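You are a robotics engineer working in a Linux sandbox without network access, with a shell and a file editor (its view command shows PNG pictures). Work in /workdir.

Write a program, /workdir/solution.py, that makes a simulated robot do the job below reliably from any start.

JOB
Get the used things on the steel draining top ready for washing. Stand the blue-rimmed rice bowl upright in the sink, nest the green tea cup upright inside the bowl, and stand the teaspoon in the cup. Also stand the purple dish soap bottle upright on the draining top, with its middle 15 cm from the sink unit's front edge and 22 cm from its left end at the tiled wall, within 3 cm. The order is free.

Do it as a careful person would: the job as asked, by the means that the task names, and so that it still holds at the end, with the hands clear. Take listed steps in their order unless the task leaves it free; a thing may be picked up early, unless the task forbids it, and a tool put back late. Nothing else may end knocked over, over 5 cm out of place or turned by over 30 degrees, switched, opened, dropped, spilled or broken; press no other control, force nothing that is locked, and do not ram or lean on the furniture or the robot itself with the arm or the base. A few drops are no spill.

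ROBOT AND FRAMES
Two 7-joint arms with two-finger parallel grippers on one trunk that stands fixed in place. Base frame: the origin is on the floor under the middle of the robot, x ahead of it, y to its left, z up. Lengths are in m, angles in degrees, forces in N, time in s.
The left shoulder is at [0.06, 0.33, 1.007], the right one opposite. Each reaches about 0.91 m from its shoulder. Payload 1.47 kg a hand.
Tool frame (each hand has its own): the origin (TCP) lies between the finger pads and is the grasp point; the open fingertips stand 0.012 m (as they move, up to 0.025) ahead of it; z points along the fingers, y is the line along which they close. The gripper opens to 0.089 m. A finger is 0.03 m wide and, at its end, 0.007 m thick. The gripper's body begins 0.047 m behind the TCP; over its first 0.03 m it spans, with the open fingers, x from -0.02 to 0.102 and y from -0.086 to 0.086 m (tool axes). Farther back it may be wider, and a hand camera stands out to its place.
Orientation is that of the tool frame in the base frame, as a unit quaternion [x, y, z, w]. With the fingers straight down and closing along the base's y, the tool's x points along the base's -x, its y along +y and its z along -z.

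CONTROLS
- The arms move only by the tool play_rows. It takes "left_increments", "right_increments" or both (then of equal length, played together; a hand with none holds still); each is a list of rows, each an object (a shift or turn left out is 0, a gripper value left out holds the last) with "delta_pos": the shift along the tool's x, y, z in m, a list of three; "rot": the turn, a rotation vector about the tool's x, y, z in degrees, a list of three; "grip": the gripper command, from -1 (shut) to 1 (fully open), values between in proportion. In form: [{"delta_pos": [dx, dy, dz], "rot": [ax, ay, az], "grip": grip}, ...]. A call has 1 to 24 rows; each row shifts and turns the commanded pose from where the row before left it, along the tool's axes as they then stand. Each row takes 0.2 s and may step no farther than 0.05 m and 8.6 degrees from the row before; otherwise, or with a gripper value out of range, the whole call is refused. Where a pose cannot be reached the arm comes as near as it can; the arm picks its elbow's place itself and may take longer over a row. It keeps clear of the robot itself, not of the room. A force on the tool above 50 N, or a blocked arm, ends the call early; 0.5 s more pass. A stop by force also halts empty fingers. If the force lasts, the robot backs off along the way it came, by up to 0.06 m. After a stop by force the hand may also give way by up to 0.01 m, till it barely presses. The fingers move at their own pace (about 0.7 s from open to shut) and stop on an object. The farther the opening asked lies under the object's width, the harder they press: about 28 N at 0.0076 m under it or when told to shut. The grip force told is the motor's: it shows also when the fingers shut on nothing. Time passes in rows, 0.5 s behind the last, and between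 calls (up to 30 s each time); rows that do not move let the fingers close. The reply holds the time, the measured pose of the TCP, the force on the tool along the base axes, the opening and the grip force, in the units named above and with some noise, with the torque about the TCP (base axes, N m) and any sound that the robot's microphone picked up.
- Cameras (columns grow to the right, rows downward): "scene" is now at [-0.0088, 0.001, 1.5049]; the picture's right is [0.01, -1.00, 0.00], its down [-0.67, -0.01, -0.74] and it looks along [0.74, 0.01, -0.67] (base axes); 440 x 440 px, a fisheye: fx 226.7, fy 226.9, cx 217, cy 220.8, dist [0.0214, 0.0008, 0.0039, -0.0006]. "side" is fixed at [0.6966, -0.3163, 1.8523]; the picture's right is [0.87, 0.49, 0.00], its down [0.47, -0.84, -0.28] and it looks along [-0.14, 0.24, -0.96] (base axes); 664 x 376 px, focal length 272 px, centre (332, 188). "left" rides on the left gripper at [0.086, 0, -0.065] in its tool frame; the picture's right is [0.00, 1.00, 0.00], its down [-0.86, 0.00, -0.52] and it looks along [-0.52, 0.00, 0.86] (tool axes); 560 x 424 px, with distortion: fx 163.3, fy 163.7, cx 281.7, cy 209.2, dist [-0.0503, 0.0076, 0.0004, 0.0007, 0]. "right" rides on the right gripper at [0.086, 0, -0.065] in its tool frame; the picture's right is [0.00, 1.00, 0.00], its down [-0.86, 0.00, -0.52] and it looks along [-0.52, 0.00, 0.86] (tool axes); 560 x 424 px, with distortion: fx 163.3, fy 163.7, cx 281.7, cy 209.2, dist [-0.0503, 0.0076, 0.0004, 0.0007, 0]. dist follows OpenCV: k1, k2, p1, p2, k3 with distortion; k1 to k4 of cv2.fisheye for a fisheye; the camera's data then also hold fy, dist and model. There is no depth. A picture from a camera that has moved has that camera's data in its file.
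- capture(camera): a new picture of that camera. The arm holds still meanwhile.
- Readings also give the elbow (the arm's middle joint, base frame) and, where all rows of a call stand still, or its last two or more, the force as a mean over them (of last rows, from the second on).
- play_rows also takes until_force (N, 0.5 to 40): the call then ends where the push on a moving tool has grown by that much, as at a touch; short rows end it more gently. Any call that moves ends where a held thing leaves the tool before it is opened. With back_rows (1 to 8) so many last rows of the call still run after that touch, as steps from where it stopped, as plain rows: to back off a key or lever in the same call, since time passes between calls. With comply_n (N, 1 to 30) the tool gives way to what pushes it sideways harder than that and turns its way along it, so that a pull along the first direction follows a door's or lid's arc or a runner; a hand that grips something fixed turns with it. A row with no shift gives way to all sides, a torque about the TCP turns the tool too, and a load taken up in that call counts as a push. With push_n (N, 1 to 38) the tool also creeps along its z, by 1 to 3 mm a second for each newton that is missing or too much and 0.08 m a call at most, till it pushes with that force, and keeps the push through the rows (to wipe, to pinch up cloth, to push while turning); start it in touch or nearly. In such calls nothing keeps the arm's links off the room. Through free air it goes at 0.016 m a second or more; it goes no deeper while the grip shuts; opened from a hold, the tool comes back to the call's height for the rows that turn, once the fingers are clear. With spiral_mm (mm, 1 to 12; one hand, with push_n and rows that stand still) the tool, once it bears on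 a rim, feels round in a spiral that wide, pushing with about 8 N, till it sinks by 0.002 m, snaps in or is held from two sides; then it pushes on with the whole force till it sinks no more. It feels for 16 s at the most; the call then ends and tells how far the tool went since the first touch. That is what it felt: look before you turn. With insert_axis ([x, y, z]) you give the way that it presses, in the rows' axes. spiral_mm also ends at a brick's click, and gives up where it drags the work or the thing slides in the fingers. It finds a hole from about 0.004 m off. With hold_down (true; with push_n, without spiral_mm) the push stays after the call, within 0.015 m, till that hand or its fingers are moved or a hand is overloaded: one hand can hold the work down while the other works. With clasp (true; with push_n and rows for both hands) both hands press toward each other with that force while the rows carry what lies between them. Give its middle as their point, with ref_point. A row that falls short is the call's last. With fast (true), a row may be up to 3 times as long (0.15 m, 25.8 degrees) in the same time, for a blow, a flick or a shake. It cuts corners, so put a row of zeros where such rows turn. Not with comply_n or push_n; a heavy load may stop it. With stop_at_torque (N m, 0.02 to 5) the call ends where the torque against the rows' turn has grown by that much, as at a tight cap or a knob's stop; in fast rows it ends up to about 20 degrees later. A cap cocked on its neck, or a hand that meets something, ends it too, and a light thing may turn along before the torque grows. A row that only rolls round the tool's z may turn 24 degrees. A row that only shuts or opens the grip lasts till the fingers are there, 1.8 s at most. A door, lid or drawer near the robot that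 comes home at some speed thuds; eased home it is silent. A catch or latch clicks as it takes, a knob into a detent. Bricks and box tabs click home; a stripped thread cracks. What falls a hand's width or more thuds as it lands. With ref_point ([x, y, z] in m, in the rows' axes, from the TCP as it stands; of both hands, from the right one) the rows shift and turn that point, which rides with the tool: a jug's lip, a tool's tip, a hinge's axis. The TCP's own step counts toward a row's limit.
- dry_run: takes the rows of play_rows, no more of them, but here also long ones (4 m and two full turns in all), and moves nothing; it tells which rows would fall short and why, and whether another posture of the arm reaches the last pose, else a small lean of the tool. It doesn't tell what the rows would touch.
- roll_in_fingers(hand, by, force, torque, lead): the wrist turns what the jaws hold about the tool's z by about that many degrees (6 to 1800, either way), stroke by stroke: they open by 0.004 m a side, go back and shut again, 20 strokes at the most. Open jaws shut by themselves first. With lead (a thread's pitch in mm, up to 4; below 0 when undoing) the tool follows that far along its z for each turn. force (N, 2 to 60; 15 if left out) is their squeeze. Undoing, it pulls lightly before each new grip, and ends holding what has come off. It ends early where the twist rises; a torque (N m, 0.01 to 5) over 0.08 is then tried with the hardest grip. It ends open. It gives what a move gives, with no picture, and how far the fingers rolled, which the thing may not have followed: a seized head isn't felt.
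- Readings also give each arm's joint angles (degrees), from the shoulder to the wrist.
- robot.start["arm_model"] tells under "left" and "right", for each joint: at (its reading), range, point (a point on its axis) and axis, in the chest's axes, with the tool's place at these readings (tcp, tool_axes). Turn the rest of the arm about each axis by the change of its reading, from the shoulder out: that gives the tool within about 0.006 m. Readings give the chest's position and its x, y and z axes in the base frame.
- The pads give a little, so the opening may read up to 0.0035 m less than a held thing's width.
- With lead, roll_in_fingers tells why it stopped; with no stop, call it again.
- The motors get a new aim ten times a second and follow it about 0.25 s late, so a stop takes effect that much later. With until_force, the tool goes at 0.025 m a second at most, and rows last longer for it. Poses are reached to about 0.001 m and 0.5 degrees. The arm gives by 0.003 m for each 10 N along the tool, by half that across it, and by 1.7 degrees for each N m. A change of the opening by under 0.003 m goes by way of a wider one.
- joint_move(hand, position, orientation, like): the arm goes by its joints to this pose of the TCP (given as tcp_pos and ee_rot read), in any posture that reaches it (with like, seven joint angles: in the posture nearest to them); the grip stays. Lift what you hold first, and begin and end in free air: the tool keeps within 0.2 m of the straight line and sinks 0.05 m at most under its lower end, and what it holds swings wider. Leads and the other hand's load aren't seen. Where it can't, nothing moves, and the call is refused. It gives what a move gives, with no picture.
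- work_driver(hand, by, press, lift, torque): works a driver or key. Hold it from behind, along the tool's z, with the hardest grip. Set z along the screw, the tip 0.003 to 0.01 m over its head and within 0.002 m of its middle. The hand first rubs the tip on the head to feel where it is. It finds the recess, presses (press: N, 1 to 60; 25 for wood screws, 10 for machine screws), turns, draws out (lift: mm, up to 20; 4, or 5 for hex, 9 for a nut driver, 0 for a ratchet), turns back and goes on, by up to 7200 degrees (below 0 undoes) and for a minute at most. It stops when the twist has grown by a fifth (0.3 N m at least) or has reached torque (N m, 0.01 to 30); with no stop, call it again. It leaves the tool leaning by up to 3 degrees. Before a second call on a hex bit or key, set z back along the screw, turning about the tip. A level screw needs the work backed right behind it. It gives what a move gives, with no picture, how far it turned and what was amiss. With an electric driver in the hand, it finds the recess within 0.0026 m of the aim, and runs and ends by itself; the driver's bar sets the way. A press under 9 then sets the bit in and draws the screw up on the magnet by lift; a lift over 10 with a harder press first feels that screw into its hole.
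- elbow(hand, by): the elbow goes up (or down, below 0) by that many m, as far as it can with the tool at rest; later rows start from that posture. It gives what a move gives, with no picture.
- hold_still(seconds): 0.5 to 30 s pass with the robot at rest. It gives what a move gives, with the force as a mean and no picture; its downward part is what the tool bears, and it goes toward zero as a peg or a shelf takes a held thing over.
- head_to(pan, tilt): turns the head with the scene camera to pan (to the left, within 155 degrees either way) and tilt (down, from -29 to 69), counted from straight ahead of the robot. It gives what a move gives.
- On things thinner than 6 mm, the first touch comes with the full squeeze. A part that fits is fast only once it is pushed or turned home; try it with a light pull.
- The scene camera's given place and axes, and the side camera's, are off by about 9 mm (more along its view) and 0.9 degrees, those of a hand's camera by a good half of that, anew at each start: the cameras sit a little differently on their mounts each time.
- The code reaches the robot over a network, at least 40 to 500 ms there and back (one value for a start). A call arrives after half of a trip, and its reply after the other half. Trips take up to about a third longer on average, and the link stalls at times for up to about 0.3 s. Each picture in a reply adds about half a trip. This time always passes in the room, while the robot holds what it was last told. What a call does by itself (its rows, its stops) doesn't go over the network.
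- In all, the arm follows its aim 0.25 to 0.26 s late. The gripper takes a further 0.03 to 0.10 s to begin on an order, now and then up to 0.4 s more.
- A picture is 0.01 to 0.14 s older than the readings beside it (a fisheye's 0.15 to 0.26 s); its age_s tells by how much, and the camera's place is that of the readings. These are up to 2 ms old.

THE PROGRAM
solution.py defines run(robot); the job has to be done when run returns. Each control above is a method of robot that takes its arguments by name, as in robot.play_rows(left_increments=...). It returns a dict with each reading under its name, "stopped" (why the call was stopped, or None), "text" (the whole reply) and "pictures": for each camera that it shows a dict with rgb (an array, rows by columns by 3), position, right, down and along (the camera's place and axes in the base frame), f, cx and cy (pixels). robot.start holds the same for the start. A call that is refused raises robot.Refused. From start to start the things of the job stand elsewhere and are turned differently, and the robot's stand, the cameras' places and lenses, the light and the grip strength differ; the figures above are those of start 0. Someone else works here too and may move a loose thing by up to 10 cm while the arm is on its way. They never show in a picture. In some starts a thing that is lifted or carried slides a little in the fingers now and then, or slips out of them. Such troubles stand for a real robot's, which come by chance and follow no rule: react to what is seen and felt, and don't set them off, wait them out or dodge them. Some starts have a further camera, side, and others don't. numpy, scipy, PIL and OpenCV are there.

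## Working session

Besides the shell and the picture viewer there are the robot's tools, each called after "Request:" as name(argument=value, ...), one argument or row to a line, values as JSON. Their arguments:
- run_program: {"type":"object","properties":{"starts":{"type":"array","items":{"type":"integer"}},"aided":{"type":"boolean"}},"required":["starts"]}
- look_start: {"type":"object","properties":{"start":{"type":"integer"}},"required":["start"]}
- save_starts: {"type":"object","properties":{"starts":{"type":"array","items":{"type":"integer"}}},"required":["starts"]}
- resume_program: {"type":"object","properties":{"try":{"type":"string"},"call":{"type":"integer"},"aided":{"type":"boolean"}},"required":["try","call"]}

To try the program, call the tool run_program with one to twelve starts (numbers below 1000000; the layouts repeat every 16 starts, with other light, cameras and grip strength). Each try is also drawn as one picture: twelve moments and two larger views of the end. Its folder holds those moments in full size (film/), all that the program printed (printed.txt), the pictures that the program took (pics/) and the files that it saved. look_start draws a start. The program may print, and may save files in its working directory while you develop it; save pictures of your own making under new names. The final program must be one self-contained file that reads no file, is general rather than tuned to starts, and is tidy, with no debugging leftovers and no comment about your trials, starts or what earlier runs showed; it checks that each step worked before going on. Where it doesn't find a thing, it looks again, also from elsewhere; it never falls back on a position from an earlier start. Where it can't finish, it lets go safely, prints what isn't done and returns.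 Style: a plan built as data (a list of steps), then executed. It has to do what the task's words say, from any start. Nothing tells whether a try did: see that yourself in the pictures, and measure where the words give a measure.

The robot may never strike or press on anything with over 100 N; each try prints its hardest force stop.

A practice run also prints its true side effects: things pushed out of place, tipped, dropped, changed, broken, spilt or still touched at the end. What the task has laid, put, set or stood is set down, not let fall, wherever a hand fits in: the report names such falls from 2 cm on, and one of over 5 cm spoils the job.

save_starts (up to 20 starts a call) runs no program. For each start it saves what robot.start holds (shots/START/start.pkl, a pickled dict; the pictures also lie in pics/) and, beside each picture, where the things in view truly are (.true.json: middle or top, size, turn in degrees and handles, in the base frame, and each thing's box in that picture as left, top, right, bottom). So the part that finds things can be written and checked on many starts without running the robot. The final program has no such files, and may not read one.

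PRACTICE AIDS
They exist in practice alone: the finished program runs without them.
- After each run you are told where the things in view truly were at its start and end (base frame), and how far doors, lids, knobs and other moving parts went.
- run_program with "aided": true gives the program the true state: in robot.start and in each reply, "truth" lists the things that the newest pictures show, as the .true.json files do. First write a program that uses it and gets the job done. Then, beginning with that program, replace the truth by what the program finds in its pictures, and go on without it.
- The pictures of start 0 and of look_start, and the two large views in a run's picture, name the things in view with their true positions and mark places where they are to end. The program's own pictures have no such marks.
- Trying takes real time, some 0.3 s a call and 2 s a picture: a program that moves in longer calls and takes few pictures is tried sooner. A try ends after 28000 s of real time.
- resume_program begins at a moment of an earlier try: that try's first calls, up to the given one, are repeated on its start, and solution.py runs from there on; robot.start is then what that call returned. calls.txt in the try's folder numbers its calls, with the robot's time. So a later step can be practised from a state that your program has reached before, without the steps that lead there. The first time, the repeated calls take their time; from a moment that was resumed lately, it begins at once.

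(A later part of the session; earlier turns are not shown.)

Request:
run_program(
  starts=[3000,3001,3002,3003,3004,3005,3006,3007,3008,3009,3010,3011],
)

```text
start 3000: the program ran to its end; ended at 299 s after 156 calls; force stops 0; side effects: none; picture: runs/031_start3000/film.png
truly, at the start (base frame, m): used rice bowl middle [0.435, 0.21, 0.831], turned -119.0 degrees; sink bowl top [0.59, -0.146, 0.64], turned -90.0 degrees; tea cup middle [0.642, 0.27, 0.839], turned 104.0 degrees; teaspoon middle [0.441, 0.387, 0.802], turned 132.0 degrees; dish soap bottle middle [0.795, -0.438, 0.894], turned -128.0 degrees; draining top top [0.55, 0.32, 0.8], turned -90.0 degrees; heater outlet lever middle [0.652, -0.124, 0.94], turned to 0.0 degrees (shut 0.0, open 70.0); heater outlet hose middle [0.711, -0.022, 0.988], turned to 0.0 degrees (shut 0.0, open 40.0); heater ignition button middle [0.738, 0.05, 1.093], slid to -0.0 (shut 0.0, open 0.005); heater temperature dial middle [0.753, 0.05, 1.093], turned to 100.0 degrees (shut 0.0, open 200.0); net sponge middle [0.514, -0.472, 1.163], turned -85.0 degrees; heater capacity slider middle [0.782, 0.083, 1.018], slid to 0.032 (shut 0.0, open 0.032)
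truly, at the end (base frame, m): used rice bowl middle [0.518, -0.106, 0.671], turned -100.0 degrees; sink bowl top [0.59, -0.146, 0.64], turned -90.0 degrees; tea cup middle [0.519, -0.105, 0.687], turned 103.0 degrees; teaspoon middle [0.515, -0.127, 0.712], turned 80.0 degrees; dish soap bottle middle [0.487, 0.267, 0.894], turned -80.0 degrees; draining top top [0.55, 0.32, 0.8], turned -90.0 degrees; net sponge middle [0.514, -0.472, 1.163], turned -85.0 degrees
truly, parts that move: heater outlet lever turns from 0 (shut) to 70 (open) degrees: 0 at the start, 0 to 0 on the way, 0 at the end; heater outlet hose turns from 0 (shut) to 40 (open) degrees: 0 at the start, 0 to 0 on the way, 0 at the end; heater ignition button slides from 0 (shut) to 5 (open) mm: -0 at the start, -0 to -0 on the way, -0 at the end; heater temperature dial turns from 0 (shut) to 200 (open) degrees: 100 at the start, 100 to 100 on the way, 100 at the end; heater capacity slider slides from 0 (shut) to 32 (open) mm: 32 at the start, 32 to 32 on the way, 32 at the end; cold tap spout turns from 0 (shut) to 100 (open) degrees: 0 at the start, 0 to 0 on the way, 0 at the end; heater water valve turns from 0 (shut) to 180 (open) degrees: 180 at the start, 180 to 180 on the way, 180 at the end; cold tap handle turns from 0 (shut) to 150 (open) degrees: 0 at the start, 0 to 0 on the way, 0 at the end
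Done: stand the bowl in the sink
Done: nest the cup in the bowl
Done: stand the spoon in the cup
Done: stand the soap on the draining top

start 3001: the program ran to its end; ended at 363 s after 193 calls; force stops 0; side effects: none; picture: runs/031_start3001/film.png
truly, at the start (base frame, m): used rice bowl middle [0.42, 0.248, 0.831], turned 170.0 degrees; sink bowl top [0.59, -0.146, 0.64], turned -90.0 degrees; tea cup middle [0.581, 0.191, 0.839], turned 12.0 degrees; teaspoon middle [0.464, 0.391, 0.802], turned -17.0 degrees; dish soap bottle middle [0.805, -0.443, 0.894], turned 67.0 degrees; draining top top [0.55, 0.32, 0.8], turned -90.0 degrees; heater outlet lever middle [0.652, -0.124, 0.94], turned to 0.0 degrees (shut 0.0, open 70.0); heater outlet hose middle [0.711, -0.021, 0.988], turned to 0.0 degrees (shut 0.0, open 40.0); heater ignition button middle [0.738, 0.05, 1.093], slid to -0.0 (shut 0.0, open 0.005); heater temperature dial middle [0.753, 0.05, 1.093], turned to 100.0 degrees (shut 0.0, open 200.0); net sponge middle [0.515, -0.472, 1.163], turned -85.0 degrees; heater capacity slider middle [0.782, 0.083, 1.018], slid to 0.032 (shut 0.0, open 0.032)
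truly, at the end (base frame, m): used rice bowl middle [0.52, -0.1, 0.671], turned -27.0 degrees; sink bowl top [0.59, -0.146, 0.64], turned -90.0 degrees; tea cup middle [0.521, -0.099, 0.687], turned 33.0 degrees; teaspoon middle [0.519, -0.119, 0.71], turned 79.0 degrees; dish soap bottle middle [0.502, 0.271, 0.894], turned 140.0 degrees; draining top top [0.55, 0.32, 0.8], turned -90.0 degrees; net sponge middle [0.515, -0.472, 1.163], turned -85.0 degrees
truly, parts that move: heater outlet lever turns from 0 (shut) to 70 (open) degrees: 0 at the start, 0 to 0 on the way, 0 at the end; heater outlet hose turns from 0 (shut) to 40 (open) degrees: 0 at the start, 0 to 0 on the way, 0 at the end; heater ignition button slides from 0 (shut) to 5 (open) mm: -0 at the start, -0 to -0 on the way, -0 at the end; heater temperature dial turns from 0 (shut) to 200 (open) degrees: 100 at the start, 100 to 100 on the way, 100 at the end; heater capacity slider slides from 0 (shut) to 32 (open) mm: 32 at the start, 32 to 32 on the way, 32 at the end; cold tap spout turns from 0 (shut) to 100 (open) degrees: 0 at the start, 0 to 0 on the way, 0 at the end; heater water valve turns from 0 (shut) to 180 (open) degrees: 180 at the start, 180 to 180 on the way, 180 at the end; cold tap handle turns from 0 (shut) to 150 (open) degrees: 0 at the start, 0 to 0 on the way, 0 at the end
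Done: stand the bowl in the sink
Done: nest the cup in the bowl
Done: stand the spoon in the cup
Done: stand the soap on the draining top

start 3002: the program ran to its end; ended at 342 s after 188 calls; force stops 0; side effects: none; picture: runs/031_start3002/film.png
truly, at the start (base frame, m): used rice bowl middle [0.463, 0.373, 0.831], turned 45.0 degrees; sink bowl top [0.59, -0.146, 0.64], turned -90.0 degrees; tea cup middle [0.4, 0.173, 0.839], turned 70.0 degrees; teaspoon middle [0.64, 0.372, 0.802], turned -88.0 degrees; dish soap bottle middle [0.756, -0.473, 0.894], turned -166.0 degrees; draining top top [0.55, 0.32, 0.8], turned -90.0 degrees; heater outlet lever middle [0.652, -0.124, 0.94], turned to 0.0 degrees (shut 0.0, open 70.0); heater outlet hose middle [0.711, -0.022, 0.988], turned to 0.0 degrees (shut 0.0, open 40.0); heater ignition button middle [0.738, 0.05, 1.093], slid to -0.0 (shut 0.0, open 0.005); heater temperature dial middle [0.753, 0.05, 1.093], turned to 100.0 degrees (shut 0.0, open 200.0); heater capacity slider middle [0.782, 0.083, 1.018], slid to 0.032 (shut 0.0, open 0.032); heater water valve middle [0.845, -0.131, 1.049], turned to 180.0 degrees (shut 0.0, open 180.0); cold tap spout middle [0.771, -0.235, 0.922], turned to 0.0 degrees (shut 0.0, open 100.0); cold tap handle middle [0.845, -0.185, 1.042], turned to 0.0 degrees (shut 0.0, open 150.0); net sponge middle [0.514, -0.472, 1.163], turned -85.0 degrees; microfibre cloth middle [0.723, 0.334, 1.404], its own corners [[0.651, 0.297, 1.324], [0.791, 0.356, 1.332], [0.79, 0.372, 1.337], [0.644, 0.318, 1.341]], 9% lying open
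truly, at the end (base frame, m): used rice bowl middle [0.517, -0.101, 0.671], turned 4.0 degrees; sink bowl top [0.59, -0.146, 0.64], turned -90.0 degrees; tea cup middle [0.517, -0.103, 0.687], turned 97.0 degrees; teaspoon middle [0.514, -0.124, 0.711], turned 80.0 degrees; dish soap bottle middle [0.501, 0.273, 0.894], turned -61.0 degrees; draining top top [0.55, 0.32, 0.8], turned -90.0 degrees; net sponge middle [0.514, -0.472, 1.163], turned -85.0 degrees
truly, parts that move: heater outlet lever turns from 0 (shut) to 70 (open) degrees: 0 at the start, 0 to 0 on the way, 0 at the end; heater outlet hose turns from 0 (shut) to 40 (open) degrees: 0 at the start, 0 to 0 on the way, 0 at the end; heater ignition button slides from 0 (shut) to 5 (open) mm: -0 at the start, -0 to -0 on the way, -0 at the end; heater temperature dial turns from 0 (shut) to 200 (open) degrees: 100 at the start, 100 to 100 on the way, 100 at the end; heater capacity slider slides from 0 (shut) to 32 (open) mm: 32 at the start, 32 to 32 on the way, 32 at the end; heater water valve turns from 0 (shut) to 180 (open) degrees: 180 at the start, 180 to 180 on the way, 180 at the end; cold tap spout turns from 0 (shut) to 100 (open) degrees: 0 at the start, 0 to 0 on the way, 0 at the end; cold tap handle turns from 0 (shut) to 150 (open) degrees: 0 at the start, 0 to 0 on the way, 0 at the end
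Done: stand the bowl in the sink
Done: nest the cup in the bowl
Done: stand the spoon in the cup
Done: stand the soap on the draining top

start 3003: the program ran to its end; ended at 380 s after 183 calls; force stops 0; side effects: none; picture: runs/031_start3003/film.png
truly, at the start (base frame, m): used rice bowl middle [0.414, 0.397, 0.831], turned 134.0 degrees; sink bowl top [0.59, -0.146, 0.64], turned -90.0 degrees; tea cup middle [0.683, 0.191, 0.839], turned 114.0 degrees; teaspoon middle [0.535, 0.395, 0.802], turned -98.0 degrees; dish soap bottle middle [0.767, -0.447, 0.894], turned -110.0 degrees; draining top top [0.55, 0.32, 0.8], turned -90.0 degrees; heater outlet lever middle [0.652, -0.124, 0.94], turned to 0.0 degrees (shut 0.0, open 70.0); heater outlet hose middle [0.711, -0.022, 0.988], turned to 0.0 degrees (shut 0.0, open 40.0); heater ignition button middle [0.738, 0.05, 1.093], slid to -0.0 (shut 0.0, open 0.005); heater temperature dial middle [0.753, 0.05, 1.093], turned to 100.0 degrees (shut 0.0, open 200.0); net sponge middle [0.514, -0.472, 1.163], turned -85.0 degrees; heater capacity slider middle [0.782, 0.083, 1.018], slid to 0.032 (shut 0.0, open 0.032)
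truly, at the end (base frame, m): used rice bowl middle [0.517, -0.104, 0.671], turned 86.0 degrees; sink bowl top [0.59, -0.146, 0.64], turned -90.0 degrees; tea cup middle [0.517, -0.105, 0.687], turned 48.0 degrees; teaspoon middle [0.508, -0.117, 0.706], turned 62.0 degrees; dish soap bottle middle [0.499, 0.273, 0.894], turned -21.0 degrees; draining top top [0.55, 0.32, 0.8], turned -90.0 degrees; net sponge middle [0.514, -0.472, 1.163], turned -85.0 degrees
truly, parts that move: heater outlet lever turns from 0 (shut) to 70 (open) degrees: 0 at the start, 0 to 0 on the way, 0 at the end; heater outlet hose turns from 0 (shut) to 40 (open) degrees: 0 at the start, 0 to 0 on the way, 0 at the end; heater ignition button slides from 0 (shut) to 5 (open) mm: -0 at the start, -0 to -0 on the way, -0 at the end; heater temperature dial turns from 0 (shut) to 200 (open) degrees: 100 at the start, 100 to 100 on the way, 100 at the end; heater capacity slider slides from 0 (shut) to 32 (open) mm: 32 at the start, 32 to 32 on the way, 32 at the end; cold tap spout turns from 0 (shut) to 100 (open) degrees: 0 at the start, 0 to 0 on the way, 0 at the end; heater water valve turns from 0 (shut) to 180 (open) degrees: 180 at the start, 180 to 180 on the way, 180 at the end; cold tap handle turns from 0 (shut) to 150 (open) degrees: 0 at the start, 0 to 0 on the way, 0 at the end
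Done: stand the bowl in the sink
Done: nest the cup in the bowl
Done: stand the spoon in the cup
Done: stand the soap on the draining top

start 3004: the program ran to its end; ended at 370 s after 172 calls; force stops 0; side effects: none; picture: runs/031_start3004/film.png
truly, at the start (base frame, m): used rice bowl middle [0.342, 0.398, 0.831], turned 0.0 degrees; sink bowl top [0.54, -0.146, 0.64], turned -90.0 degrees; tea cup middle [0.59, 0.182, 0.839], turned 177.0 degrees; teaspoon middle [0.493, 0.321, 0.802], turned -17.0 degrees; dish soap bottle middle [0.746, -0.396, 0.894], turned 97.0 degrees; draining top top [0.5, 0.32, 0.8], turned -90.0 degrees; heater ignition button middle [0.688, 0.05, 1.093], slid to -0.0 (shut 0.0, open 0.005); heater outlet hose middle [0.661, -0.022, 0.988], turned to 0.0 degrees (shut 0.0, open 40.0); heater outlet lever middle [0.602, -0.124, 0.94], turned to 0.0 degrees (shut 0.0, open 70.0); heater temperature dial middle [0.703, 0.05, 1.093], turned to 100.0 degrees (shut 0.0, open 200.0); heater capacity slider middle [0.732, 0.083, 1.018], slid to 0.032 (shut 0.0, open 0.032); microfibre cloth middle [0.673, 0.334, 1.404], its own corners [[0.601, 0.297, 1.324], [0.741, 0.356, 1.332], [0.74, 0.372, 1.337], [0.594, 0.318, 1.341]], 9% lying open; microfibre cloth middle [0.672, 0.334, 1.408], its own corners [[0.616, 0.276, 1.33], [0.74, 0.352, 1.329], [0.73, 0.376, 1.332], [0.594, 0.338, 1.34]], 15% lying open; heater water valve middle [0.795, -0.131, 1.049], turned to 180.0 degrees (shut 0.0, open 180.0); heater battery drawer middle [0.779, 0.225, 1.076], slid to 0.0 (shut 0.0, open 0.085); lower rail arm middle [0.707, 0.35, 1.44], turned to 0.0 degrees (shut 0.0, open 50.0)
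truly, at the end (base frame, m): used rice bowl middle [0.468, -0.1, 0.671], turned -56.0 degrees; sink bowl top [0.54, -0.146, 0.64], turned -90.0 degrees; tea cup middle [0.469, -0.1, 0.687], turned 175.0 degrees; teaspoon middle [0.458, -0.119, 0.711], turned 61.0 degrees; dish soap bottle middle [0.451, 0.272, 0.894], turned -180.0 degrees; draining top top [0.5, 0.32, 0.8], turned -90.0 degrees; net sponge middle [0.464, -0.472, 1.163], turned -85.0 degrees
truly, parts that move: heater ignition button slides from 0 (shut) to 5 (open) mm: -0 at the start, -0 to -0 on the way, -0 at the end; heater outlet hose turns from 0 (shut) to 40 (open) degrees: 0 at the start, 0 to 0 on the way, 0 at the end; heater outlet lever turns from 0 (shut) to 70 (open) degrees: 0 at the start, 0 to 0 on the way, 0 at the end; heater temperature dial turns from 0 (shut) to 200 (open) degrees: 100 at the start, 100 to 100 on the way, 100 at the end; heater capacity slider slides from 0 (shut) to 32 (open) mm: 32 at the start, 32 to 32 on the way, 32 at the end; heater water valve turns from 0 (shut) to 180 (open) degrees: 180 at the start, 180 to 180 on the way, 180 at the end; heater battery drawer slides from 0 (shut) to 85 (open) mm: 0 at the start, 0 to 0 on the way, 0 at the end; lower rail arm turns from 0 (shut) to 50 (open) degrees: 0 at the start, 0 to 0 on the way, 0 at the end
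Done: stand the bowl in the sink
Done: nest the cup in the bowl
Done: stand the spoon in the cup
Done: stand the soap on the draining top

start 3005: the program ran to its end; ended at 324 s after 163 calls; force stops 0; side effects: none; picture: runs/031_start3005/film.png
truly, at the start (base frame, m): used rice bowl middle [0.414, 0.29, 0.831], turned 96.0 degrees; sink bowl top [0.54, -0.146, 0.64], turned -90.0 degrees; tea cup middle [0.566, 0.177, 0.839], turned 86.0 degrees; teaspoon middle [0.396, 0.426, 0.802], turned 139.0 degrees; dish soap bottle middle [0.745, -0.454, 0.894], turned -113.0 degrees; draining top top [0.5, 0.32, 0.8], turned -90.0 degrees; heater outlet lever middle [0.602, -0.124, 0.94], turned to 0.0 degrees (shut 0.0, open 70.0); heater outlet hose middle [0.661, -0.022, 0.988], turned to 0.0 degrees (shut 0.0, open 40.0); heater ignition button middle [0.688, 0.05, 1.093], slid to -0.0 (shut 0.0, open 0.005); heater temperature dial middle [0.703, 0.05, 1.093], turned to 100.0 degrees (shut 0.0, open 200.0); microfibre cloth middle [0.673, 0.334, 1.404], its own corners [[0.601, 0.297, 1.324], [0.741, 0.356, 1.332], [0.74, 0.372, 1.337], [0.594, 0.318, 1.341]], 9% lying open; microfibre cloth middle [0.672, 0.334, 1.408], its own corners [[0.616, 0.276, 1.33], [0.74, 0.352, 1.329], [0.73, 0.376, 1.332], [0.594, 0.338, 1.34]], 15% lying open; net sponge middle [0.464, -0.472, 1.163], turned -85.0 degrees; heater capacity slider middle [0.732, 0.083, 1.018], slid to 0.032 (shut 0.0, open 0.032); heater water valve middle [0.795, -0.131, 1.049], turned to 180.0 degrees (shut 0.0, open 180.0); cold tap handle middle [0.795, -0.185, 1.042], turned to 0.0 degrees (shut 0.0, open 150.0)
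truly, at the end (base frame, m): used rice bowl middle [0.468, -0.101, 0.671], turned 80.0 degrees; sink bowl top [0.54, -0.146, 0.64], turned -90.0 degrees; tea cup middle [0.47, -0.1, 0.687], turned 90.0 degrees; teaspoon middle [0.465, -0.121, 0.711], turned 78.0 degrees; dish soap bottle middle [0.449, 0.273, 0.894], turned -20.0 degrees; draining top top [0.5, 0.32, 0.8], turned -90.0 degrees; net sponge middle [0.464, -0.472, 1.163], turned -85.0 degrees
truly, parts that move: heater outlet lever turns from 0 (shut) to 70 (open) degrees: 0 at the start, 0 to 0 on the way, 0 at the end; heater outlet hose turns from 0 (shut) to 40 (open) degrees: 0 at the start, 0 to 0 on the way, 0 at the end; heater ignition button slides from 0 (shut) to 5 (open) mm: -0 at the start, -0 to -0 on the way, -0 at the end; heater temperature dial turns from 0 (shut) to 200 (open) degrees: 100 at the start, 100 to 100 on the way, 100 at the end; heater capacity slider slides from 0 (shut) to 32 (open) mm: 32 at the start, 32 to 32 on the way, 32 at the end; heater water valve turns from 0 (shut) to 180 (open) degrees: 180 at the start, 180 to 180 on the way, 180 at the end; cold tap handle turns from 0 (shut) to 150 (open) degrees: 0 at the start, 0 to 0 on the way, 0 at the end; cold tap spout turns from 0 (shut) to 100 (open) degrees: 0 at the start, 0 to 0 on the way, 0 at the end
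Done: stand the bowl in the sink
Done: nest the cup in the bowl
Done: stand the spoon in the cup
Done: stand the soap on the draining top

start 3006: the program ran to its end; ended at 357 s after 186 calls; force stops 0; side effects: none; picture: runs/031_start3006/film.png
truly, at the start (base frame, m): used rice bowl middle [0.397, 0.329, 0.831], turned -82.0 degrees; sink bowl top [0.59, -0.146, 0.64], turned -90.0 degrees; tea cup middle [0.543, 0.207, 0.839], turned -39.0 degrees; teaspoon middle [0.573, 0.406, 0.802], turned -68.0 degrees; dish soap bottle middle [0.759, -0.453, 0.894], turned -152.0 degrees; draining top top [0.55, 0.32, 0.8], turned -90.0 degrees; heater outlet lever middle [0.652, -0.124, 0.94], turned to 0.0 degrees (shut 0.0, open 70.0); heater outlet hose middle [0.711, -0.021, 0.988], turned to 0.0 degrees (shut 0.0, open 40.0); heater ignition button middle [0.738, 0.05, 1.093], slid to -0.0 (shut 0.0, open 0.005); heater temperature dial middle [0.753, 0.05, 1.093], turned to 100.0 degrees (shut 0.0, open 200.0); heater capacity slider middle [0.782, 0.083, 1.018], slid to 0.032 (shut 0.0, open 0.032); heater water valve middle [0.845, -0.131, 1.049], turned to 180.0 degrees (shut 0.0, open 180.0); cold tap spout middle [0.771, -0.234, 0.922], turned to 0.0 degrees (shut 0.0, open 100.0); cold tap handle middle [0.845, -0.185, 1.042], turned to 0.0 degrees (shut 0.0, open 150.0); heater gas cock middle [0.8, 0.42, 1.007], turned to 90.0 degrees (shut 0.0, open 90.0); heater battery drawer middle [0.829, 0.225, 1.076], slid to 0.0 (shut 0.0, open 0.085)
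truly, at the end (base frame, m): used rice bowl middle [0.518, -0.1, 0.671], turned -142.0 degrees; sink bowl top [0.59, -0.146, 0.64], turned -90.0 degrees; tea cup middle [0.518, -0.099, 0.687], turned -42.0 degrees; teaspoon middle [0.508, -0.118, 0.711], turned 61.0 degrees; dish soap bottle middle [0.491, 0.272, 0.894], turned -80.0 degrees; draining top top [0.55, 0.32, 0.8], turned -90.0 degrees; net sponge middle [0.515, -0.472, 1.163], turned -85.0 degrees
truly, parts that move: heater outlet lever turns from 0 (shut) to 70 (open) degrees: 0 at the start, 0 to 0 on the way, 0 at the end; heater outlet hose turns from 0 (shut) to 40 (open) degrees: 0 at the start, 0 to 0 on the way, 0 at the end; heater ignition button slides from 0 (shut) to 5 (open) mm: -0 at the start, -0 to -0 on the way, -0 at the end; heater temperature dial turns from 0 (shut) to 200 (open) degrees: 100 at the start, 100 to 100 on the way, 100 at the end; heater capacity slider slides from 0 (shut) to 32 (open) mm: 32 at the start, 32 to 32 on the way, 32 at the end; heater water valve turns from 0 (shut) to 180 (open) degrees: 180 at the start, 180 to 180 on the way, 180 at the end; cold tap spout turns from 0 (shut) to 100 (open) degrees: 0 at the start, 0 to 0 on the way, 0 at the end; cold tap handle turns from 0 (shut) to 150 (open) degrees: 0 at the start, 0 to 0 on the way, 0 at the end
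Done: stand the bowl in the sink
Done: nest the cup in the bowl
Done: stand the spoon in the cup
Done: stand the soap on the draining top

start 3007: the program ran to its end; ended at 1782 s after 754 calls; force stops 0; side effects: none; picture: runs/031_start3007/film.png
truly, at the start (base frame, m): used rice bowl middle [0.375, 0.379, 0.831], turned -2.0 degrees; sink bowl top [0.54, -0.146, 0.64], turned -90.0 degrees; tea cup middle [0.464, 0.21, 0.839], turned 23.0 degrees; teaspoon middle [0.53, 0.435, 0.802], turned 157.0 degrees; dish soap bottle middle [0.649, -0.463, 0.894], turned 156.0 degrees; draining top top [0.5, 0.32, 0.8], turned -90.0 degrees; heater outlet lever middle [0.602, -0.124, 0.94], turned to 0.0 degrees (shut 0.0, open 70.0); heater outlet hose middle [0.661, -0.021, 0.988], turned to 0.0 degrees (shut 0.0, open 40.0); heater ignition button middle [0.688, 0.05, 1.093], slid to -0.0 (shut 0.0, open 0.005); heater temperature dial middle [0.703, 0.05, 1.093], turned to 100.0 degrees (shut 0.0, open 200.0); heater capacity slider middle [0.732, 0.083, 1.018], slid to 0.032 (shut 0.0, open 0.032); heater gas cock middle [0.75, 0.42, 1.007], turned to 90.0 degrees (shut 0.0, open 90.0); microfibre cloth middle [0.673, 0.334, 1.404], its own corners [[0.601, 0.297, 1.324], [0.741, 0.356, 1.332], [0.74, 0.372, 1.337], [0.594, 0.318, 1.341]], 9% lying open; microfibre cloth middle [0.672, 0.334, 1.408], its own corners [[0.616, 0.276, 1.33], [0.739, 0.352, 1.329], [0.73, 0.377, 1.332], [0.594, 0.338, 1.34]], 15% lying open; heater battery drawer middle [0.779, 0.225, 1.076], slid to 0.0 (shut 0.0, open 0.085); heater water valve middle [0.795, -0.131, 1.049], turned to 180.0 degrees (shut 0.0, open 180.0)
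truly, at the end (base frame, m): used rice bowl middle [0.404, 0.325, 0.831], turned 95.0 degrees; sink bowl top [0.54, -0.146, 0.64], turned -90.0 degrees; tea cup middle [0.404, 0.327, 0.847], turned 106.0 degrees; teaspoon middle [0.394, 0.344, 0.87], turned -61.0 degrees; dish soap bottle middle [0.649, -0.463, 0.894], turned 156.0 degrees; draining top top [0.5, 0.32, 0.8], turned -90.0 degrees; net sponge middle [0.465, -0.472, 1.163], turned -85.0 degrees
truly, parts that move: heater outlet lever turns from 0 (shut) to 70 (open) degrees: 0 at the start, 0 to 0 on the way, 0 at the end; heater outlet hose turns from 0 (shut) to 40 (open) degrees: 0 at the start, 0 to 0 on the way, 0 at the end; heater ignition button slides from 0 (shut) to 5 (open) mm: -0 at the start, -0 to -0 on the way, -0 at the end; heater temperature dial turns from 0 (shut) to 200 (open) degrees: 100 at the start, 100 to 100 on the way, 100 at the end; heater capacity slider slides from 0 (shut) to 32 (open) mm: 32 at the start, 32 to 32 on the way, 32 at the end; heater gas cock turns from 0 (shut) to 90 (open) degrees: 90 at the start, 90 to 90 on the way, 90 at the end; heater battery drawer slides from 0 (shut) to 85 (open) mm: 0 at the start, 0 to 0 on the way, 0 at the end; heater water valve turns from 0 (shut) to 180 (open) degrees: 180 at the start, 180 to 180 on the way, 180 at the end
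 seen
stand the spoon in the cup: the spoon is nowhere to be seen
stand the spoon in the cup: the spoon is nowhere to be seen
stand the spoon in the cup: the spoon is nowhere to be seen
stand the spoon in the cup: the spoon is nowhere to be seen
stand the spoon in the cup: the spoon is nowhere to be seen
stand the soap on the draining top: the place for the bottle is not free
stand the soap on the draining top: the place for the bottle is not free
stand the soap on the draining top: the place for the bottle is not free
stand the soap on the draining top: the place for the bottle is not free
stand the soap on the draining top: the place for the bottle is not free
stand the soap on the draining top: the place for the bottle is not free
stand the soap on the draining top: the place for the bottle is not free
stand the soap on the draining top: the place for the bottle is not free
stand the soap on the draining top: the place for the bottle is not free
stand the soap on the draining top: the place for the bottle is not free
stand the bowl in the sink: no clear way to take the bowl
stand the bowl in the sink: no clear way to take the bowl
stand the bowl in the sink: no clear way to take the bowl
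stand the bowl in the sink: no clear way to take the bowl
stand the bowl in the sink: no clear way to take the bowl
stand the bowl in the sink: no clear way to take the bowl
stand the bowl in the sink: no clear way to take the bowl
stand the bowl in the sink: no clear way to take the bowl
stand the bowl in the sink: no clear way to take the bowl
stand the bowl in the sink: no clear way to take the bowl
stand the soap on the draining top: the place for the bottle is not free
stand the soap on the draining top: the place for the bottle is not free
stand the soap on the draining top: the place for the bottle is not free
stand the soap on the draining top: the place for the bottle is not free
stand the soap on the draining top: the place for the bottle is not free
stand the soap on the draining top: the place for the bottle is not free
stand the soap on the draining top: the place for the bottle is not free
stand the soap on the draining top: the place for the bottle is not free
stand the soap on the draining top: the place for the bottle is not free
stand the soap on the draining top: the place for the bottle is not free
Not done: stand the bowl in the sink
Not done: nest the cup in the bowl
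Not done: stand the spoon in the cup
Not done: stand the soap on the draining top

start 3008: the program ran to its end; ended at 446 s after 199 calls; force stops 0; side effects: none; picture: runs/031_start3008/film.png
truly, at the start (base frame, m): used rice bowl middle [0.495, 0.213, 0.831], turned -95.0 degrees; sink bowl top [0.59, -0.146, 0.64], turned -90.0 degrees; tea cup middle [0.625, 0.22, 0.839], turned -101.0 degrees; teaspoon middle [0.408, 0.428, 0.802], turned -140.0 degrees; dish soap bottle middle [0.781, -0.453, 0.894], turned -5.0 degrees; draining top top [0.55, 0.32, 0.8], turned -90.0 degrees; heater outlet lever middle [0.652, -0.124, 0.94], turned to 0.0 degrees (shut 0.0, open 70.0); microfibre cloth middle [0.723, 0.334, 1.404], its own corners [[0.651, 0.297, 1.324], [0.791, 0.356, 1.332], [0.79, 0.372, 1.337], [0.644, 0.318, 1.341]], 9% lying open; microfibre cloth middle [0.722, 0.334, 1.408], its own corners [[0.666, 0.276, 1.33], [0.79, 0.352, 1.329], [0.78, 0.376, 1.332], [0.644, 0.338, 1.34]], 15% lying open; heater outlet hose middle [0.711, -0.022, 0.988], turned to 0.0 degrees (shut 0.0, open 40.0); heater ignition button middle [0.738, 0.05, 1.093], slid to -0.0 (shut 0.0, open 0.005); heater temperature dial middle [0.753, 0.05, 1.093], turned to 100.0 degrees (shut 0.0, open 200.0); heater gas cock middle [0.8, 0.42, 1.007], turned to 90.0 degrees (shut 0.0, open 90.0); lower rail arm middle [0.757, 0.35, 1.44], turned to 0.0 degrees (shut 0.0, open 50.0); net sponge middle [0.514, -0.472, 1.163], turned -85.0 degrees; heater battery drawer middle [0.829, 0.225, 1.076], slid to 0.0 (shut 0.0, open 0.085)
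truly, at the end (base frame, m): used rice bowl middle [0.518, -0.102, 0.671], turned -134.0 degrees; sink bowl top [0.59, -0.146, 0.64], turned -90.0 degrees; tea cup middle [0.518, -0.102, 0.687], turned -104.0 degrees; teaspoon middle [0.507, -0.119, 0.711], turned 55.0 degrees; dish soap bottle middle [0.502, 0.271, 0.894], turned 80.0 degrees; draining top top [0.55, 0.32, 0.8], turned -90.0 degrees; net sponge middle [0.514, -0.472, 1.163], turned -85.0 degrees
truly, parts that move: heater outlet lever turns from 0 (shut) to 70 (open) degrees: 0 at the start, 0 to 0 on the way, 0 at the end; heater outlet hose turns from 0 (shut) to 40 (open) degrees: 0 at the start, 0 to 0 on the way, 0 at the end; heater ignition button slides from 0 (shut) to 5 (open) mm: -0 at the start, -0 to -0 on the way, -0 at the end; heater temperature dial turns from 0 (shut) to 200 (open) degrees: 100 at the start, 100 to 100 on the way, 100 at the end; heater gas cock turns from 0 (shut) to 90 (open) degrees: 90 at the start, 90 to 90 on the way, 90 at the end; lower rail arm turns from 0 (shut) to 50 (open) degrees: 0 at the start, 0 to 0 on the way, 0 at the end; heater battery drawer slides from 0 (shut) to 85 (open) mm: 0 at the start, 0 to 0 on the way, 0 at the end; upper rail arm turns from 0 (shut) to 50 (open) degrees: -0 at the start, -0 to -0 on the way, -0 at the end
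Done: stand the bowl in the sink
Done: nest the cup in the bowl
Done: stand the spoon in the cup
Done: stand the soap on the draining top

start 3009: the program ran to its end; ended at 361 s after 191 calls; force stops 0; side effects: none; picture: runs/031_start3009/film.png
truly, at the start (base frame, m): used rice bowl middle [0.413, 0.303, 0.831], turned 9.0 degrees; sink bowl top [0.59, -0.146, 0.64], turned -90.0 degrees; tea cup middle [0.676, 0.271, 0.839], turned -70.0 degrees; teaspoon middle [0.577, 0.265, 0.802], turned 99.0 degrees; dish soap bottle middle [0.749, -0.453, 0.894], turned -152.0 degrees; draining top top [0.55, 0.32, 0.8], turned -90.0 degrees; heater gas cock middle [0.8, 0.42, 1.007], turned to 90.0 degrees (shut 0.0, open 90.0); heater outlet lever middle [0.652, -0.124, 0.94], turned to 0.0 degrees (shut 0.0, open 70.0); heater outlet hose middle [0.711, -0.022, 0.988], turned to 0.0 degrees (shut 0.0, open 40.0); drain lid middle [0.733, 0.418, 0.813], turned -65.0 degrees; heater ignition button middle [0.738, 0.05, 1.093], slid to -0.0 (shut 0.0, open 0.005); spare gas cock middle [0.8, 0.332, 0.897], turned to 0.0 degrees (shut 0.0, open 90.0); net sponge middle [0.514, -0.472, 1.163], turned -85.0 degrees; heater temperature dial middle [0.753, 0.05, 1.093], turned to 100.0 degrees (shut 0.0, open 200.0); heater battery drawer middle [0.829, 0.225, 1.076], slid to 0.0 (shut 0.0, open 0.085); microfibre cloth middle [0.723, 0.334, 1.404], its own corners [[0.651, 0.297, 1.324], [0.791, 0.356, 1.332], [0.79, 0.372, 1.337], [0.644, 0.318, 1.341]], 9% lying open
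truly, at the end (base frame, m): used rice bowl middle [0.518, -0.102, 0.671], turned 127.0 degrees; sink bowl top [0.59, -0.146, 0.64], turned -90.0 degrees; tea cup middle [0.517, -0.104, 0.687], turned -90.0 degrees; teaspoon middle [0.504, -0.122, 0.713], turned 61.0 degrees; dish soap bottle middle [0.502, 0.269, 0.894], turned -80.0 degrees; draining top top [0.55, 0.32, 0.8], turned -90.0 degrees; net sponge middle [0.514, -0.472, 1.163], turned -85.0 degrees
truly, parts that move: heater gas cock turns from 0 (shut) to 90 (open) degrees: 90 at the start, 90 to 90 on the way, 90 at the end; heater outlet lever turns from 0 (shut) to 70 (open) degrees: 0 at the start, 0 to 0 on the way, 0 at the end; heater outlet hose turns from 0 (shut) to 40 (open) degrees: 0 at the start, 0 to 0 on the way, 0 at the end; heater ignition button slides from 0 (shut) to 5 (open) mm: -0 at the start, -0 to -0 on the way, -0 at the end; spare gas cock turns from 0 (shut) to 90 (open) degrees: 0 at the start, 0 to 0 on the way, 0 at the end; heater temperature dial turns from 0 (shut) to 200 (open) degrees: 100 at the start, 100 to 100 on the way, 100 at the end; heater battery drawer slides from 0 (shut) to 85 (open) mm: 0 at the start, 0 to 0 on the way, 0 at the end; cold tap spout turns from 0 (shut) to 100 (open) degrees: 0 at the start, 0 to 0 on the way, 0 at the end
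stand the bowl in the sink: the fingers did not get hold of the bowl
Done: stand the bowl in the sink
Done: nest the cup in the bowl
Done: stand the spoon in the cup
Done: stand the soap on the draining top

start 3010: the program ran to its end; ended at 304 s after 166 calls; force stops 0; side effects: none; picture: runs/031_start3010/film.png
truly, at the start (base frame, m): used rice bowl middle [0.471, 0.423, 0.831], turned -81.0 degrees; sink bowl top [0.64, -0.146, 0.64], turned -90.0 degrees; tea cup middle [0.757, 0.245, 0.839], turned 8.0 degrees; teaspoon middle [0.578, 0.287, 0.802], turned -3.0 degrees; dish soap bottle middle [0.845, -0.455, 0.894], turned -107.0 degrees; draining top top [0.6, 0.32, 0.8], turned -90.0 degrees; heater outlet lever middle [0.702, -0.124, 0.94], turned to 0.0 degrees (shut 0.0, open 70.0); microfibre cloth middle [0.773, 0.334, 1.404], its own corners [[0.701, 0.297, 1.324], [0.841, 0.356, 1.332], [0.84, 0.372, 1.337], [0.694, 0.318, 1.341]], 9% lying open; microfibre cloth middle [0.772, 0.334, 1.408], its own corners [[0.716, 0.276, 1.33], [0.839, 0.352, 1.329], [0.83, 0.377, 1.332], [0.694, 0.338, 1.34]], 15% lying open; heater outlet hose middle [0.761, -0.021, 0.988], turned to 0.0 degrees (shut 0.0, open 40.0); heater ignition button middle [0.788, 0.05, 1.093], slid to -0.0 (shut 0.0, open 0.005); net sponge middle [0.565, -0.472, 1.163], turned -85.0 degrees; heater temperature dial middle [0.803, 0.05, 1.093], turned to 100.0 degrees (shut 0.0, open 200.0); lower rail arm middle [0.807, 0.35, 1.44], turned to 0.0 degrees (shut 0.0, open 50.0)
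truly, at the end (base frame, m): used rice bowl middle [0.565, -0.1, 0.671], turned -161.0 degrees; sink bowl top [0.64, -0.146, 0.64], turned -90.0 degrees; tea cup middle [0.564, -0.101, 0.687], turned -53.0 degrees; teaspoon middle [0.558, -0.121, 0.711], turned 80.0 degrees; dish soap bottle middle [0.547, 0.274, 0.894], turned -40.0 degrees; draining top top [0.6, 0.32, 0.8], turned -90.0 degrees; net sponge middle [0.565, -0.472, 1.163], turned -85.0 degrees
truly, parts that move: heater outlet lever turns from 0 (shut) to 70 (open) degrees: 0 at the start, 0 to 0 on the way, 0 at the end; heater outlet hose turns from 0 (shut) to 40 (open) degrees: 0 at the start, 0 to 0 on the way, 0 at the end; heater ignition button slides from 0 (shut) to 5 (open) mm: -0 at the start, -0 to -0 on the way, -0 at the end; heater temperature dial turns from 0 (shut) to 200 (open) degrees: 100 at the start, 100 to 100 on the way, 100 at the end; lower rail arm turns from 0 (shut) to 50 (open) degrees: 0 at the start, 0 to 0 on the way, 0 at the end; cold tap spout turns from 0 (shut) to 100 (open) degrees: 0 at the start, 0 to 0 on the way, 0 at the end; cold tap handle turns from 0 (shut) to 150 (open) degrees: 0 at the start, 0 to 0 on the way, 0 at the end; heater water valve turns from 0 (shut) to 180 (open) degrees: 180 at the start, 180 to 180 on the way, 180 at the end
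Done: stand the bowl in the sink
Done: nest the cup in the bowl
Done: stand the spoon in the cup
Done: stand the soap on the draining top

start 3011: the program ran to its end; ended at 405 s after 200 calls; force stops 0; side effects: none; picture: runs/031_start3011/film.png
truly, at the start (base frame, m): used rice bowl middle [0.3, 0.35, 0.831], turned 82.0 degrees; sink bowl top [0.49, -0.146, 0.64], turned -90.0 degrees; tea cup middle [0.516, 0.236, 0.839], turned 146.0 degrees; teaspoon middle [0.42, 0.449, 0.802], turned 178.0 degrees; dish soap bottle middle [0.525, -0.468, 0.894], turned 146.0 degrees; draining top top [0.45, 0.32, 0.8], turned -90.0 degrees; heater ignition button middle [0.638, 0.05, 1.093], slid to -0.0 (shut 0.0, open 0.005); heater outlet hose middle [0.611, -0.022, 0.988], turned to 0.0 degrees (shut 0.0, open 40.0); heater temperature dial middle [0.653, 0.05, 1.093], turned to 100.0 degrees (shut 0.0, open 200.0); heater outlet lever middle [0.552, -0.124, 0.94], turned to 0.0 degrees (shut 0.0, open 70.0); heater capacity slider middle [0.682, 0.083, 1.018], slid to 0.032 (shut 0.0, open 0.032); heater water valve middle [0.745, -0.131, 1.049], turned to 180.0 degrees (shut 0.0, open 180.0); heater battery drawer middle [0.729, 0.225, 1.076], slid to 0.0 (shut 0.0, open 0.085); cold tap handle middle [0.745, -0.185, 1.042], turned to 0.0 degrees (shut 0.0, open 150.0); microfibre cloth middle [0.623, 0.334, 1.404], its own corners [[0.551, 0.297, 1.324], [0.691, 0.356, 1.332], [0.69, 0.372, 1.337], [0.544, 0.318, 1.341]], 9% lying open; microfibre cloth middle [0.622, 0.334, 1.408], its own corners [[0.566, 0.276, 1.33], [0.69, 0.352, 1.329], [0.68, 0.376, 1.332], [0.544, 0.338, 1.34]], 15% lying open
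truly, at the end (base frame, m): used rice bowl middle [0.416, -0.102, 0.671], turned 42.0 degrees; sink bowl top [0.49, -0.146, 0.64], turned -90.0 degrees; tea cup middle [0.417, -0.103, 0.687], turned 139.0 degrees; teaspoon middle [0.407, -0.121, 0.711], turned 59.0 degrees; dish soap bottle middle [0.399, 0.272, 0.894], turned -100.0 degrees; draining top top [0.45, 0.32, 0.8], turned -90.0 degrees; net sponge middle [0.414, -0.472, 1.163], turned -85.0 degrees
truly, parts that move: heater ignition button slides from 0 (shut) to 5 (open) mm: -0 at the start, -0 to -0 on the way, -0 at the end; heater outlet hose turns from 0 (shut) to 40 (open) degrees: 0 at the start, 0 to 0 on the way, 0 at the end; heater temperature dial turns from 0 (shut) to 200 (open) degrees: 100 at the start, 100 to 100 on the way, 100 at the end; heater outlet lever turns from 0 (shut) to 70 (open) degrees: 0 at the start, 0 to 0 on the way, 0 at the end; heater capacity slider slides from 0 (shut) to 32 (open) mm: 32 at the start, 32 to 32 on the way, 32 at the end; heater water valve turns from 0 (shut) to 180 (open) degrees: 180 at the start, 180 to 180 on the way, 180 at the end; heater battery drawer slides from 0 (shut) to 85 (open) mm: 0 at the start, 0 to 0 on the way, 0 at the end; cold tap handle turns from 0 (shut) to 150 (open) degrees: 0 at the start, 0 to 0 on the way, 0 at the end
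Done: stand the bowl in the sink
Done: nest the cup in the bowl
Done: stand the spoon in the cup
Done: stand the soap on the draining top
```

```bash
cd /workdir && cp solution.py /tmp/dev14.py && cp final_v13.py solution.py; head -20 runs/031_start3007/printed.txt | cut -c1-200; head -120 runs/031_start3007/dbg.txt | cut -c1-190
```

```text
stand the bowl in the sink: the bowl is not where it was
nest the cup in the bowl: the left arm did not arrive: stopped in row 6 (left hand): the held thing left the tool; the commanded pose is now the measured one
stand the spoon in the cup: the spoon is nowhere to be seen
stand the spoon in the cup: the spoon is nowhere to be seen
stand the spoon in the cup: the spoon is nowhere to be seen
stand the spoon in the cup: the spoon is nowhere to be seen
stand the spoon in the cup: the spoon is nowhere to be seen
stand the spoon in the cup: the spoon is nowhere to be seen
stand the spoon in the cup: the spoon is nowhere to be seen
stand the spoon in the cup: the spoon is nowhere to be seen
stand the spoon in the cup: the spoon is nowhere to be seen
stand the soap on the draining top: the place for the bottle is not free
stand the soap on the draining top: the place for the bottle is not free
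stand the soap on the draining top: the place for the bottle is not free
stand the soap on the draining top: the place for the bottle is not free
stand the soap on the draining top: the place for the bottle is not free
stand the soap on the draining top: the place for the bottle is not free
stand the soap on the draining top: the place for the bottle is not free
stand the soap on the draining top: the place for the bottle is not free
stand the soap on the draining top: the place for the bottle is not free
[  0    0.0] unit [0.294, -0.004, 0.0] h0 t0 yaw -0.20 0.44 0.3s
[ 11   14.8] unit [0.294, -0.002, 0.0] h0 t0 yaw -0.40 0.49 0.5s
[ 11   14.8] study None False 4.3s
[ 11   14.8]       bowl [0.376, 0.378, 0.8] h0 t0 d7.5 
[ 11   14.8]       cup [0.4646, 0.2097, 0.8] h0 t0 d7.1 
[ 11   14.8] study None False 4.1s
[ 11   14.8]       cup [0.4649, 0.2056, 0.8] h0 t0 d9.1 
[ 11   14.8] study None False 4.6s
[ 11   14.8]       bottle [0.6445, -0.4661, 0.8] h-24 t0 d11.4 
[ 11   14.8] study None False 4.1s
[ 11   14.8]       bowl [0.3755, 0.3785, 0.8] h0 t0 d7.2 
[ 11   14.8]       cup [0.4628, 0.2118, 0.8] h1 t0 d9.0 
[ 11   14.8]       spoon [0.5295, 0.4333, 0.8] h156 t0 d9.5 
[ 11   14.8] study None False 0.1s
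[ 11   14.8]       cup [0.4644, 0.2038, 0.8] h0 t0 d9.7 
[ 14   36.0] study bowl True 0.2s
[ 14   36.0]       bowl [0.3757, 0.3781, 0.8] h-2 t0 d4.3 
[ 14   36.0]       cup [0.4632, 0.2113, 0.8] h0 t0 d6.8 
[ 14   36.0]       spoon [0.5304, 0.4329, 0.8] h157 t0 d6.4 
[ 14   36.0] plan_pick left bowl 5.3s ('grip 0.00 all 1.55 w 0.005', '[0.3737, 0.3235, 0.8573] h-2 t156', [-20.0, -29.0, 39.0, 148.0, -7.0, 60.0, 16.0])
[ 15   42.9] width [0.04] -> 0.0397 0.1 [-0.7, 0.0, 0.1]
[ 19   47.7] study bowl True 0.3s
[ 19   47.7]       bowl [0.4283, 0.3467, 0.8] h0 t0 d3.6 
[ 19   47.7]       cup [0.4632, 0.2102, 0.8] h2 t0 d3.0 
[ 19   47.7]       spoon [0.5291, 0.4312, 0.8] h155 t0 d6.0 
[ 19   47.7] pick_up TROUBLE Moved the bowl is not where it was
[ 19   47.7] plan_pick left bowl 4.5s ('grip 0.00 all 1.69 w 0.005', '[0.4744, 0.3176, 0.8573] h57 t156', [7.0, 14.0, 2.0, 105.0, -10.0, 83.0, 70.0])
[ 20   53.6] width [0.04] -> 0.0397 0.0 [0.1, 0.3, 0.2]
[ 23   56.5] study bowl True 0.3s
[ 23   56.5]       bowl [0.4283, 0.3467, 0.8] h-2 t0 d3.6 
[ 23   56.5]       spoon [0.5293, 0.4328, 0.8] h156 t0 d4.0 
[ 24   61.3] feel False left [0.1, -0.2, 0.3] [-0.5, 0.3, 0.8]
[ 27   64.0] width [0.009, 0.0] -> 0.008 22.2 [-0.8, -0.1, -1.0]
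[ 27   64.0] pick_up ok None
[ 30   66.1] study None False 0.4s
[ 30   66.1]       bowl [0.4222, 0.3456, 0.8153] h-1 t5 dinf 
[ 30   66.1] hold bowl 0.91 open 0.008 in grip [1.2, 1.1, 2.0] [-2.7, -4.9, -0.9]
[ 37   80.1] study None False 0.2s
[ 37   80.1]       bowl [0.4613, -0.1033, 0.7291] h-80 t2 dinf 
[ 37   80.1] hold bowl 0.96 open 0.0067 in grip [1.0, 0.5, 3.2] [-0.6, -6.0, -0.8]
[ 39   86.3] feel False left [0.8, -0.7, 1.4] [0.0, 0.9, -1.6]
[ 41   87.5] study None False 0.3s
[ 41   87.5]       bowl [0.4623, -0.1029, 0.6539] h-80 t0 dinf 
[ 41   87.5] hold bowl 1.00 open 0.0067 in grip [1.1, 0.8, 3.1] [-0.5, -6.0, -0.7]
[ 43   91.6] feel True left [0.6, -0.3, -24.0] [0.3, -0.3, -1.5]
[ 43   91.6]    touch True -0.001
[ 44   93.0] width [0.0147, 0.04] -> 0.0403 0.0 [0.0, -0.1, -0.5]
[ 45   94.5] set_down ok None
[ 48   97.7] study bowl True 0.3s
[ 48   97.7]       bowl [0.4645, -0.1054, 0.64] h-79 t0 d4.4 
[ 48   97.7] ===== stand the bowl in the sink True
[ 51  101.4] study cup True 0.2s
[ 51  101.4] plan_pick left cup 8.1s ('grip 0.00 all 0.97 w 0.064', '[0.4632, 0.2102, 0.87] h-57 t180', [-12.0, -8.0, 27.0, 130.0, 5.0, 58.0, -45.0])
[ 52  111.1] width [0.089] -> 0.0889 0.1 [-0.1, 0.9, -0.2]
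[ 55  113.5] study cup True 0.3s
[ 55  113.5]       cup [0.4644, 0.2104, 0.8] h5 t0 d3.8 
[ 57  119.1] feel False left [-0.1, 0.0, 0.7] [-0.1, 0.1, -0.5]
[ 60  122.3] width [0.068, 0.0] -> 0.0645 28.1 [-0.5, 0.8, -0.6]
[ 60  122.3] pick_up ok None
[ 63  124.4] study None False 0.3s
[ 63  124.4]       cup [0.4646, 0.2114, 0.8127] h2 t1 dinf 
[ 63  124.4] hold cup 0.97 open 0.0645 in grip [0.3, -0.6, -0.9] [0.2, 0.4, 0.1]
[ 65  129.4]   stopped: stopped in row 6 (left hand): the held thing left the tool; the commanded pose is now the measured one
[ 65  129.4]   !! heard: thud
[ 65  129.4]   !! stopped in row 6 (left hand): the held thing left the tool; the commanded pose is now the measured one
[ 65  129.4] set_down TROUBLE Trouble the left arm did not arrive: stopped in row 6 (left hand): the held thing left the tool; the commanded pose is now the measured one
[ 66  131.2] width [0.0082, 0.089] -> 0.0882 0.0 [0.6, -0.6, -0.2]
[ 70  135.1] study cup False 0.4s
[ 70  135.1]       cup [0.4626, 0.1161, 0.64] h1 t0 dinf 
[ 80  148.7] plan_pick left cup 0.6s None
[ 80  148.7] plan_pick left cup 32.4s ('grip 1.63 all 8.79 w 0.060', '[0.4294, -0.0377, 0.6798] h18 t148', [9.0, 33.0, 24.0, 120.0, 37.0, 33.0, 21.0])
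[ 81  179.8] width [0.079] -> 0.0785 0.1 [0.9, -1.0, -0.1]
[ 85  184.9] study cup True 0.3s
[ 85  184.9]       cup [0.4634, -0.0241, 0.6696] h-64 t85 d4.5 
[ 86  189.7] feel False left [0.0, 1.1, 0.3] [0.6, 0.3, -0.2]
[ 89  201.6] width [0.064, 0.0] -> 0.0693 27.3 [-1.3, -0.8, 1.2]
[ 89  201.6] pick_up ok None
[ 92  203.7] study None False 0.5s
[ 92  203.7]       cup [0.4602, -0.0224, 0.6771] h-61 t83 dinf 
[ 92  203.7] hold cup 0.77 open 0.0693 in grip [2.0, 1.5, -0.4] [2.0, -2.3, 0.0]
[ 99  225.2] study None False 0.3s
[ 99  225.2]       cup [0.4078, 0.2252, 0.8507] h116 t92 dinf 
[ 99  225.2] hold cup 0.82 open 0.0687 in grip [4.1, 2.2, 2.1] [-1.8, 1.3, 0.7]
[101  230.5] feel True left [0.8, -0.4, -27.6] [-0.2, -0.4, 0.4]
[101  230.5]    touch True 0.0026
[102  232.3] width [0.0767, 0.079] -> 0.0794 0.0 [0.2, -0.6, -0.3]
[103  233.7] set_down ok None
[106  236.7] study cup True 0.3s
[106  236.7]       bowl [0.4056, 0.3189, 0.8] h0 t0 d5.7 
[106  236.7]       cup [0.4108, 0.2304, 0.829] h120 t88 d4.5 
[106  236.7] plan_pick left cup 0.5s None
[106  236.7] plan_pick left cup 22.7s ('grip 2.00 all 6.49 w 0.078', '[0.4471, 0.2447, 0.8407] h-58 t150', [8.0, 14.0, 20.0, 111.0, -22.0, 82.0, -23.0])
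[107  261.4] width [0.089] -> 0.0887 0.2 [-0.2, 0.9, -0.5]
[110  264.1] study cup True 0.4s
[110  264.1]       cup [0.4108, 0.2299, 0.829] h121 t88 d4.8 
[112  269.7] feel False left [0.1, -0.3, 0.0] [0.2, -0.3, -0.2]
[115  272.9] width [0.082, 0.0] -> 0.0777 28.0 [-1.1, 0.5, 2.9]
[115  272.9] pick_up ok None
[118  275.1] study None False 0.3s
[118  275.1]       cup [0.4102, 0.2363, 0.837] h121 t88 dinf 
[118  275.1] hold cup 0.73 open 0.0777 in grip [-7.2, 2.6, -2.1] [0.2, -0.1, 3.0]
[124  283.8] study None False 0.2s
[124  283.8]       bowl [0.4044, 0.3228, 0.8] h1 t0 d7.1 
[124  283.8]       cup [0.4649, 0.2366, 0.9322] h92 t90 dinf 
[124  283.8] hold cup 0.90 open 0.0777 in grip [3.6, 0.1, -1.5] [-2.3, -2.4, -11.7]
[126  292.2] feel False left [-1.1, -1.6, 1.2] [-0.1, -0.4, -0.7]
[128  293.4] study None False 0.4s
[128  293.4]       bowl [0.4022, 0.3252, 0.8] h2 t0 d8.3 
[128  293.4]       cup [0.4685, 0.2514, 0.8368] h87 t84 dinf 
[128  293.4] hold cup 0.91 open 0.0776 in grip [3.5, 4.1, -1.5] [1.4, 0.8, -16.8]
[130  298.1] feel True left [-1.1, -1.1, -27.7] [0.3, 0.0, 0.1]
[130  298.1]    touch True 0.0027
[131  299.9] width [0.0856, 0.089] -> 0.0887 0.0 [0.1, 0.2, 0.0]
[132  301.3] set_down ok None
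[135  303.9] study cup True 0.2s
[135  303.9]       bowl [0.4045, 0.3235, 0.8] h3 t0 d6.6 
[135  303.9]       cup [0.4677, 0.239, 0.829] h88 t88 d4.4 
[135  303.9] plan_pick left cup 1.0s None
[135  303.9] plan_pick left cup 8.9s ('grip 0.75 all 3.85 w 0.064', '[0.5286, 0.2373, 0.8311] h-1 t167', [15.0, 18.0, -6.0, 103.0, 4.0, 72.0, 6.0])
[136  315.2] width [0.079] -> 0.0791 0.1 [-0.3, -0.2, 0.4]
```

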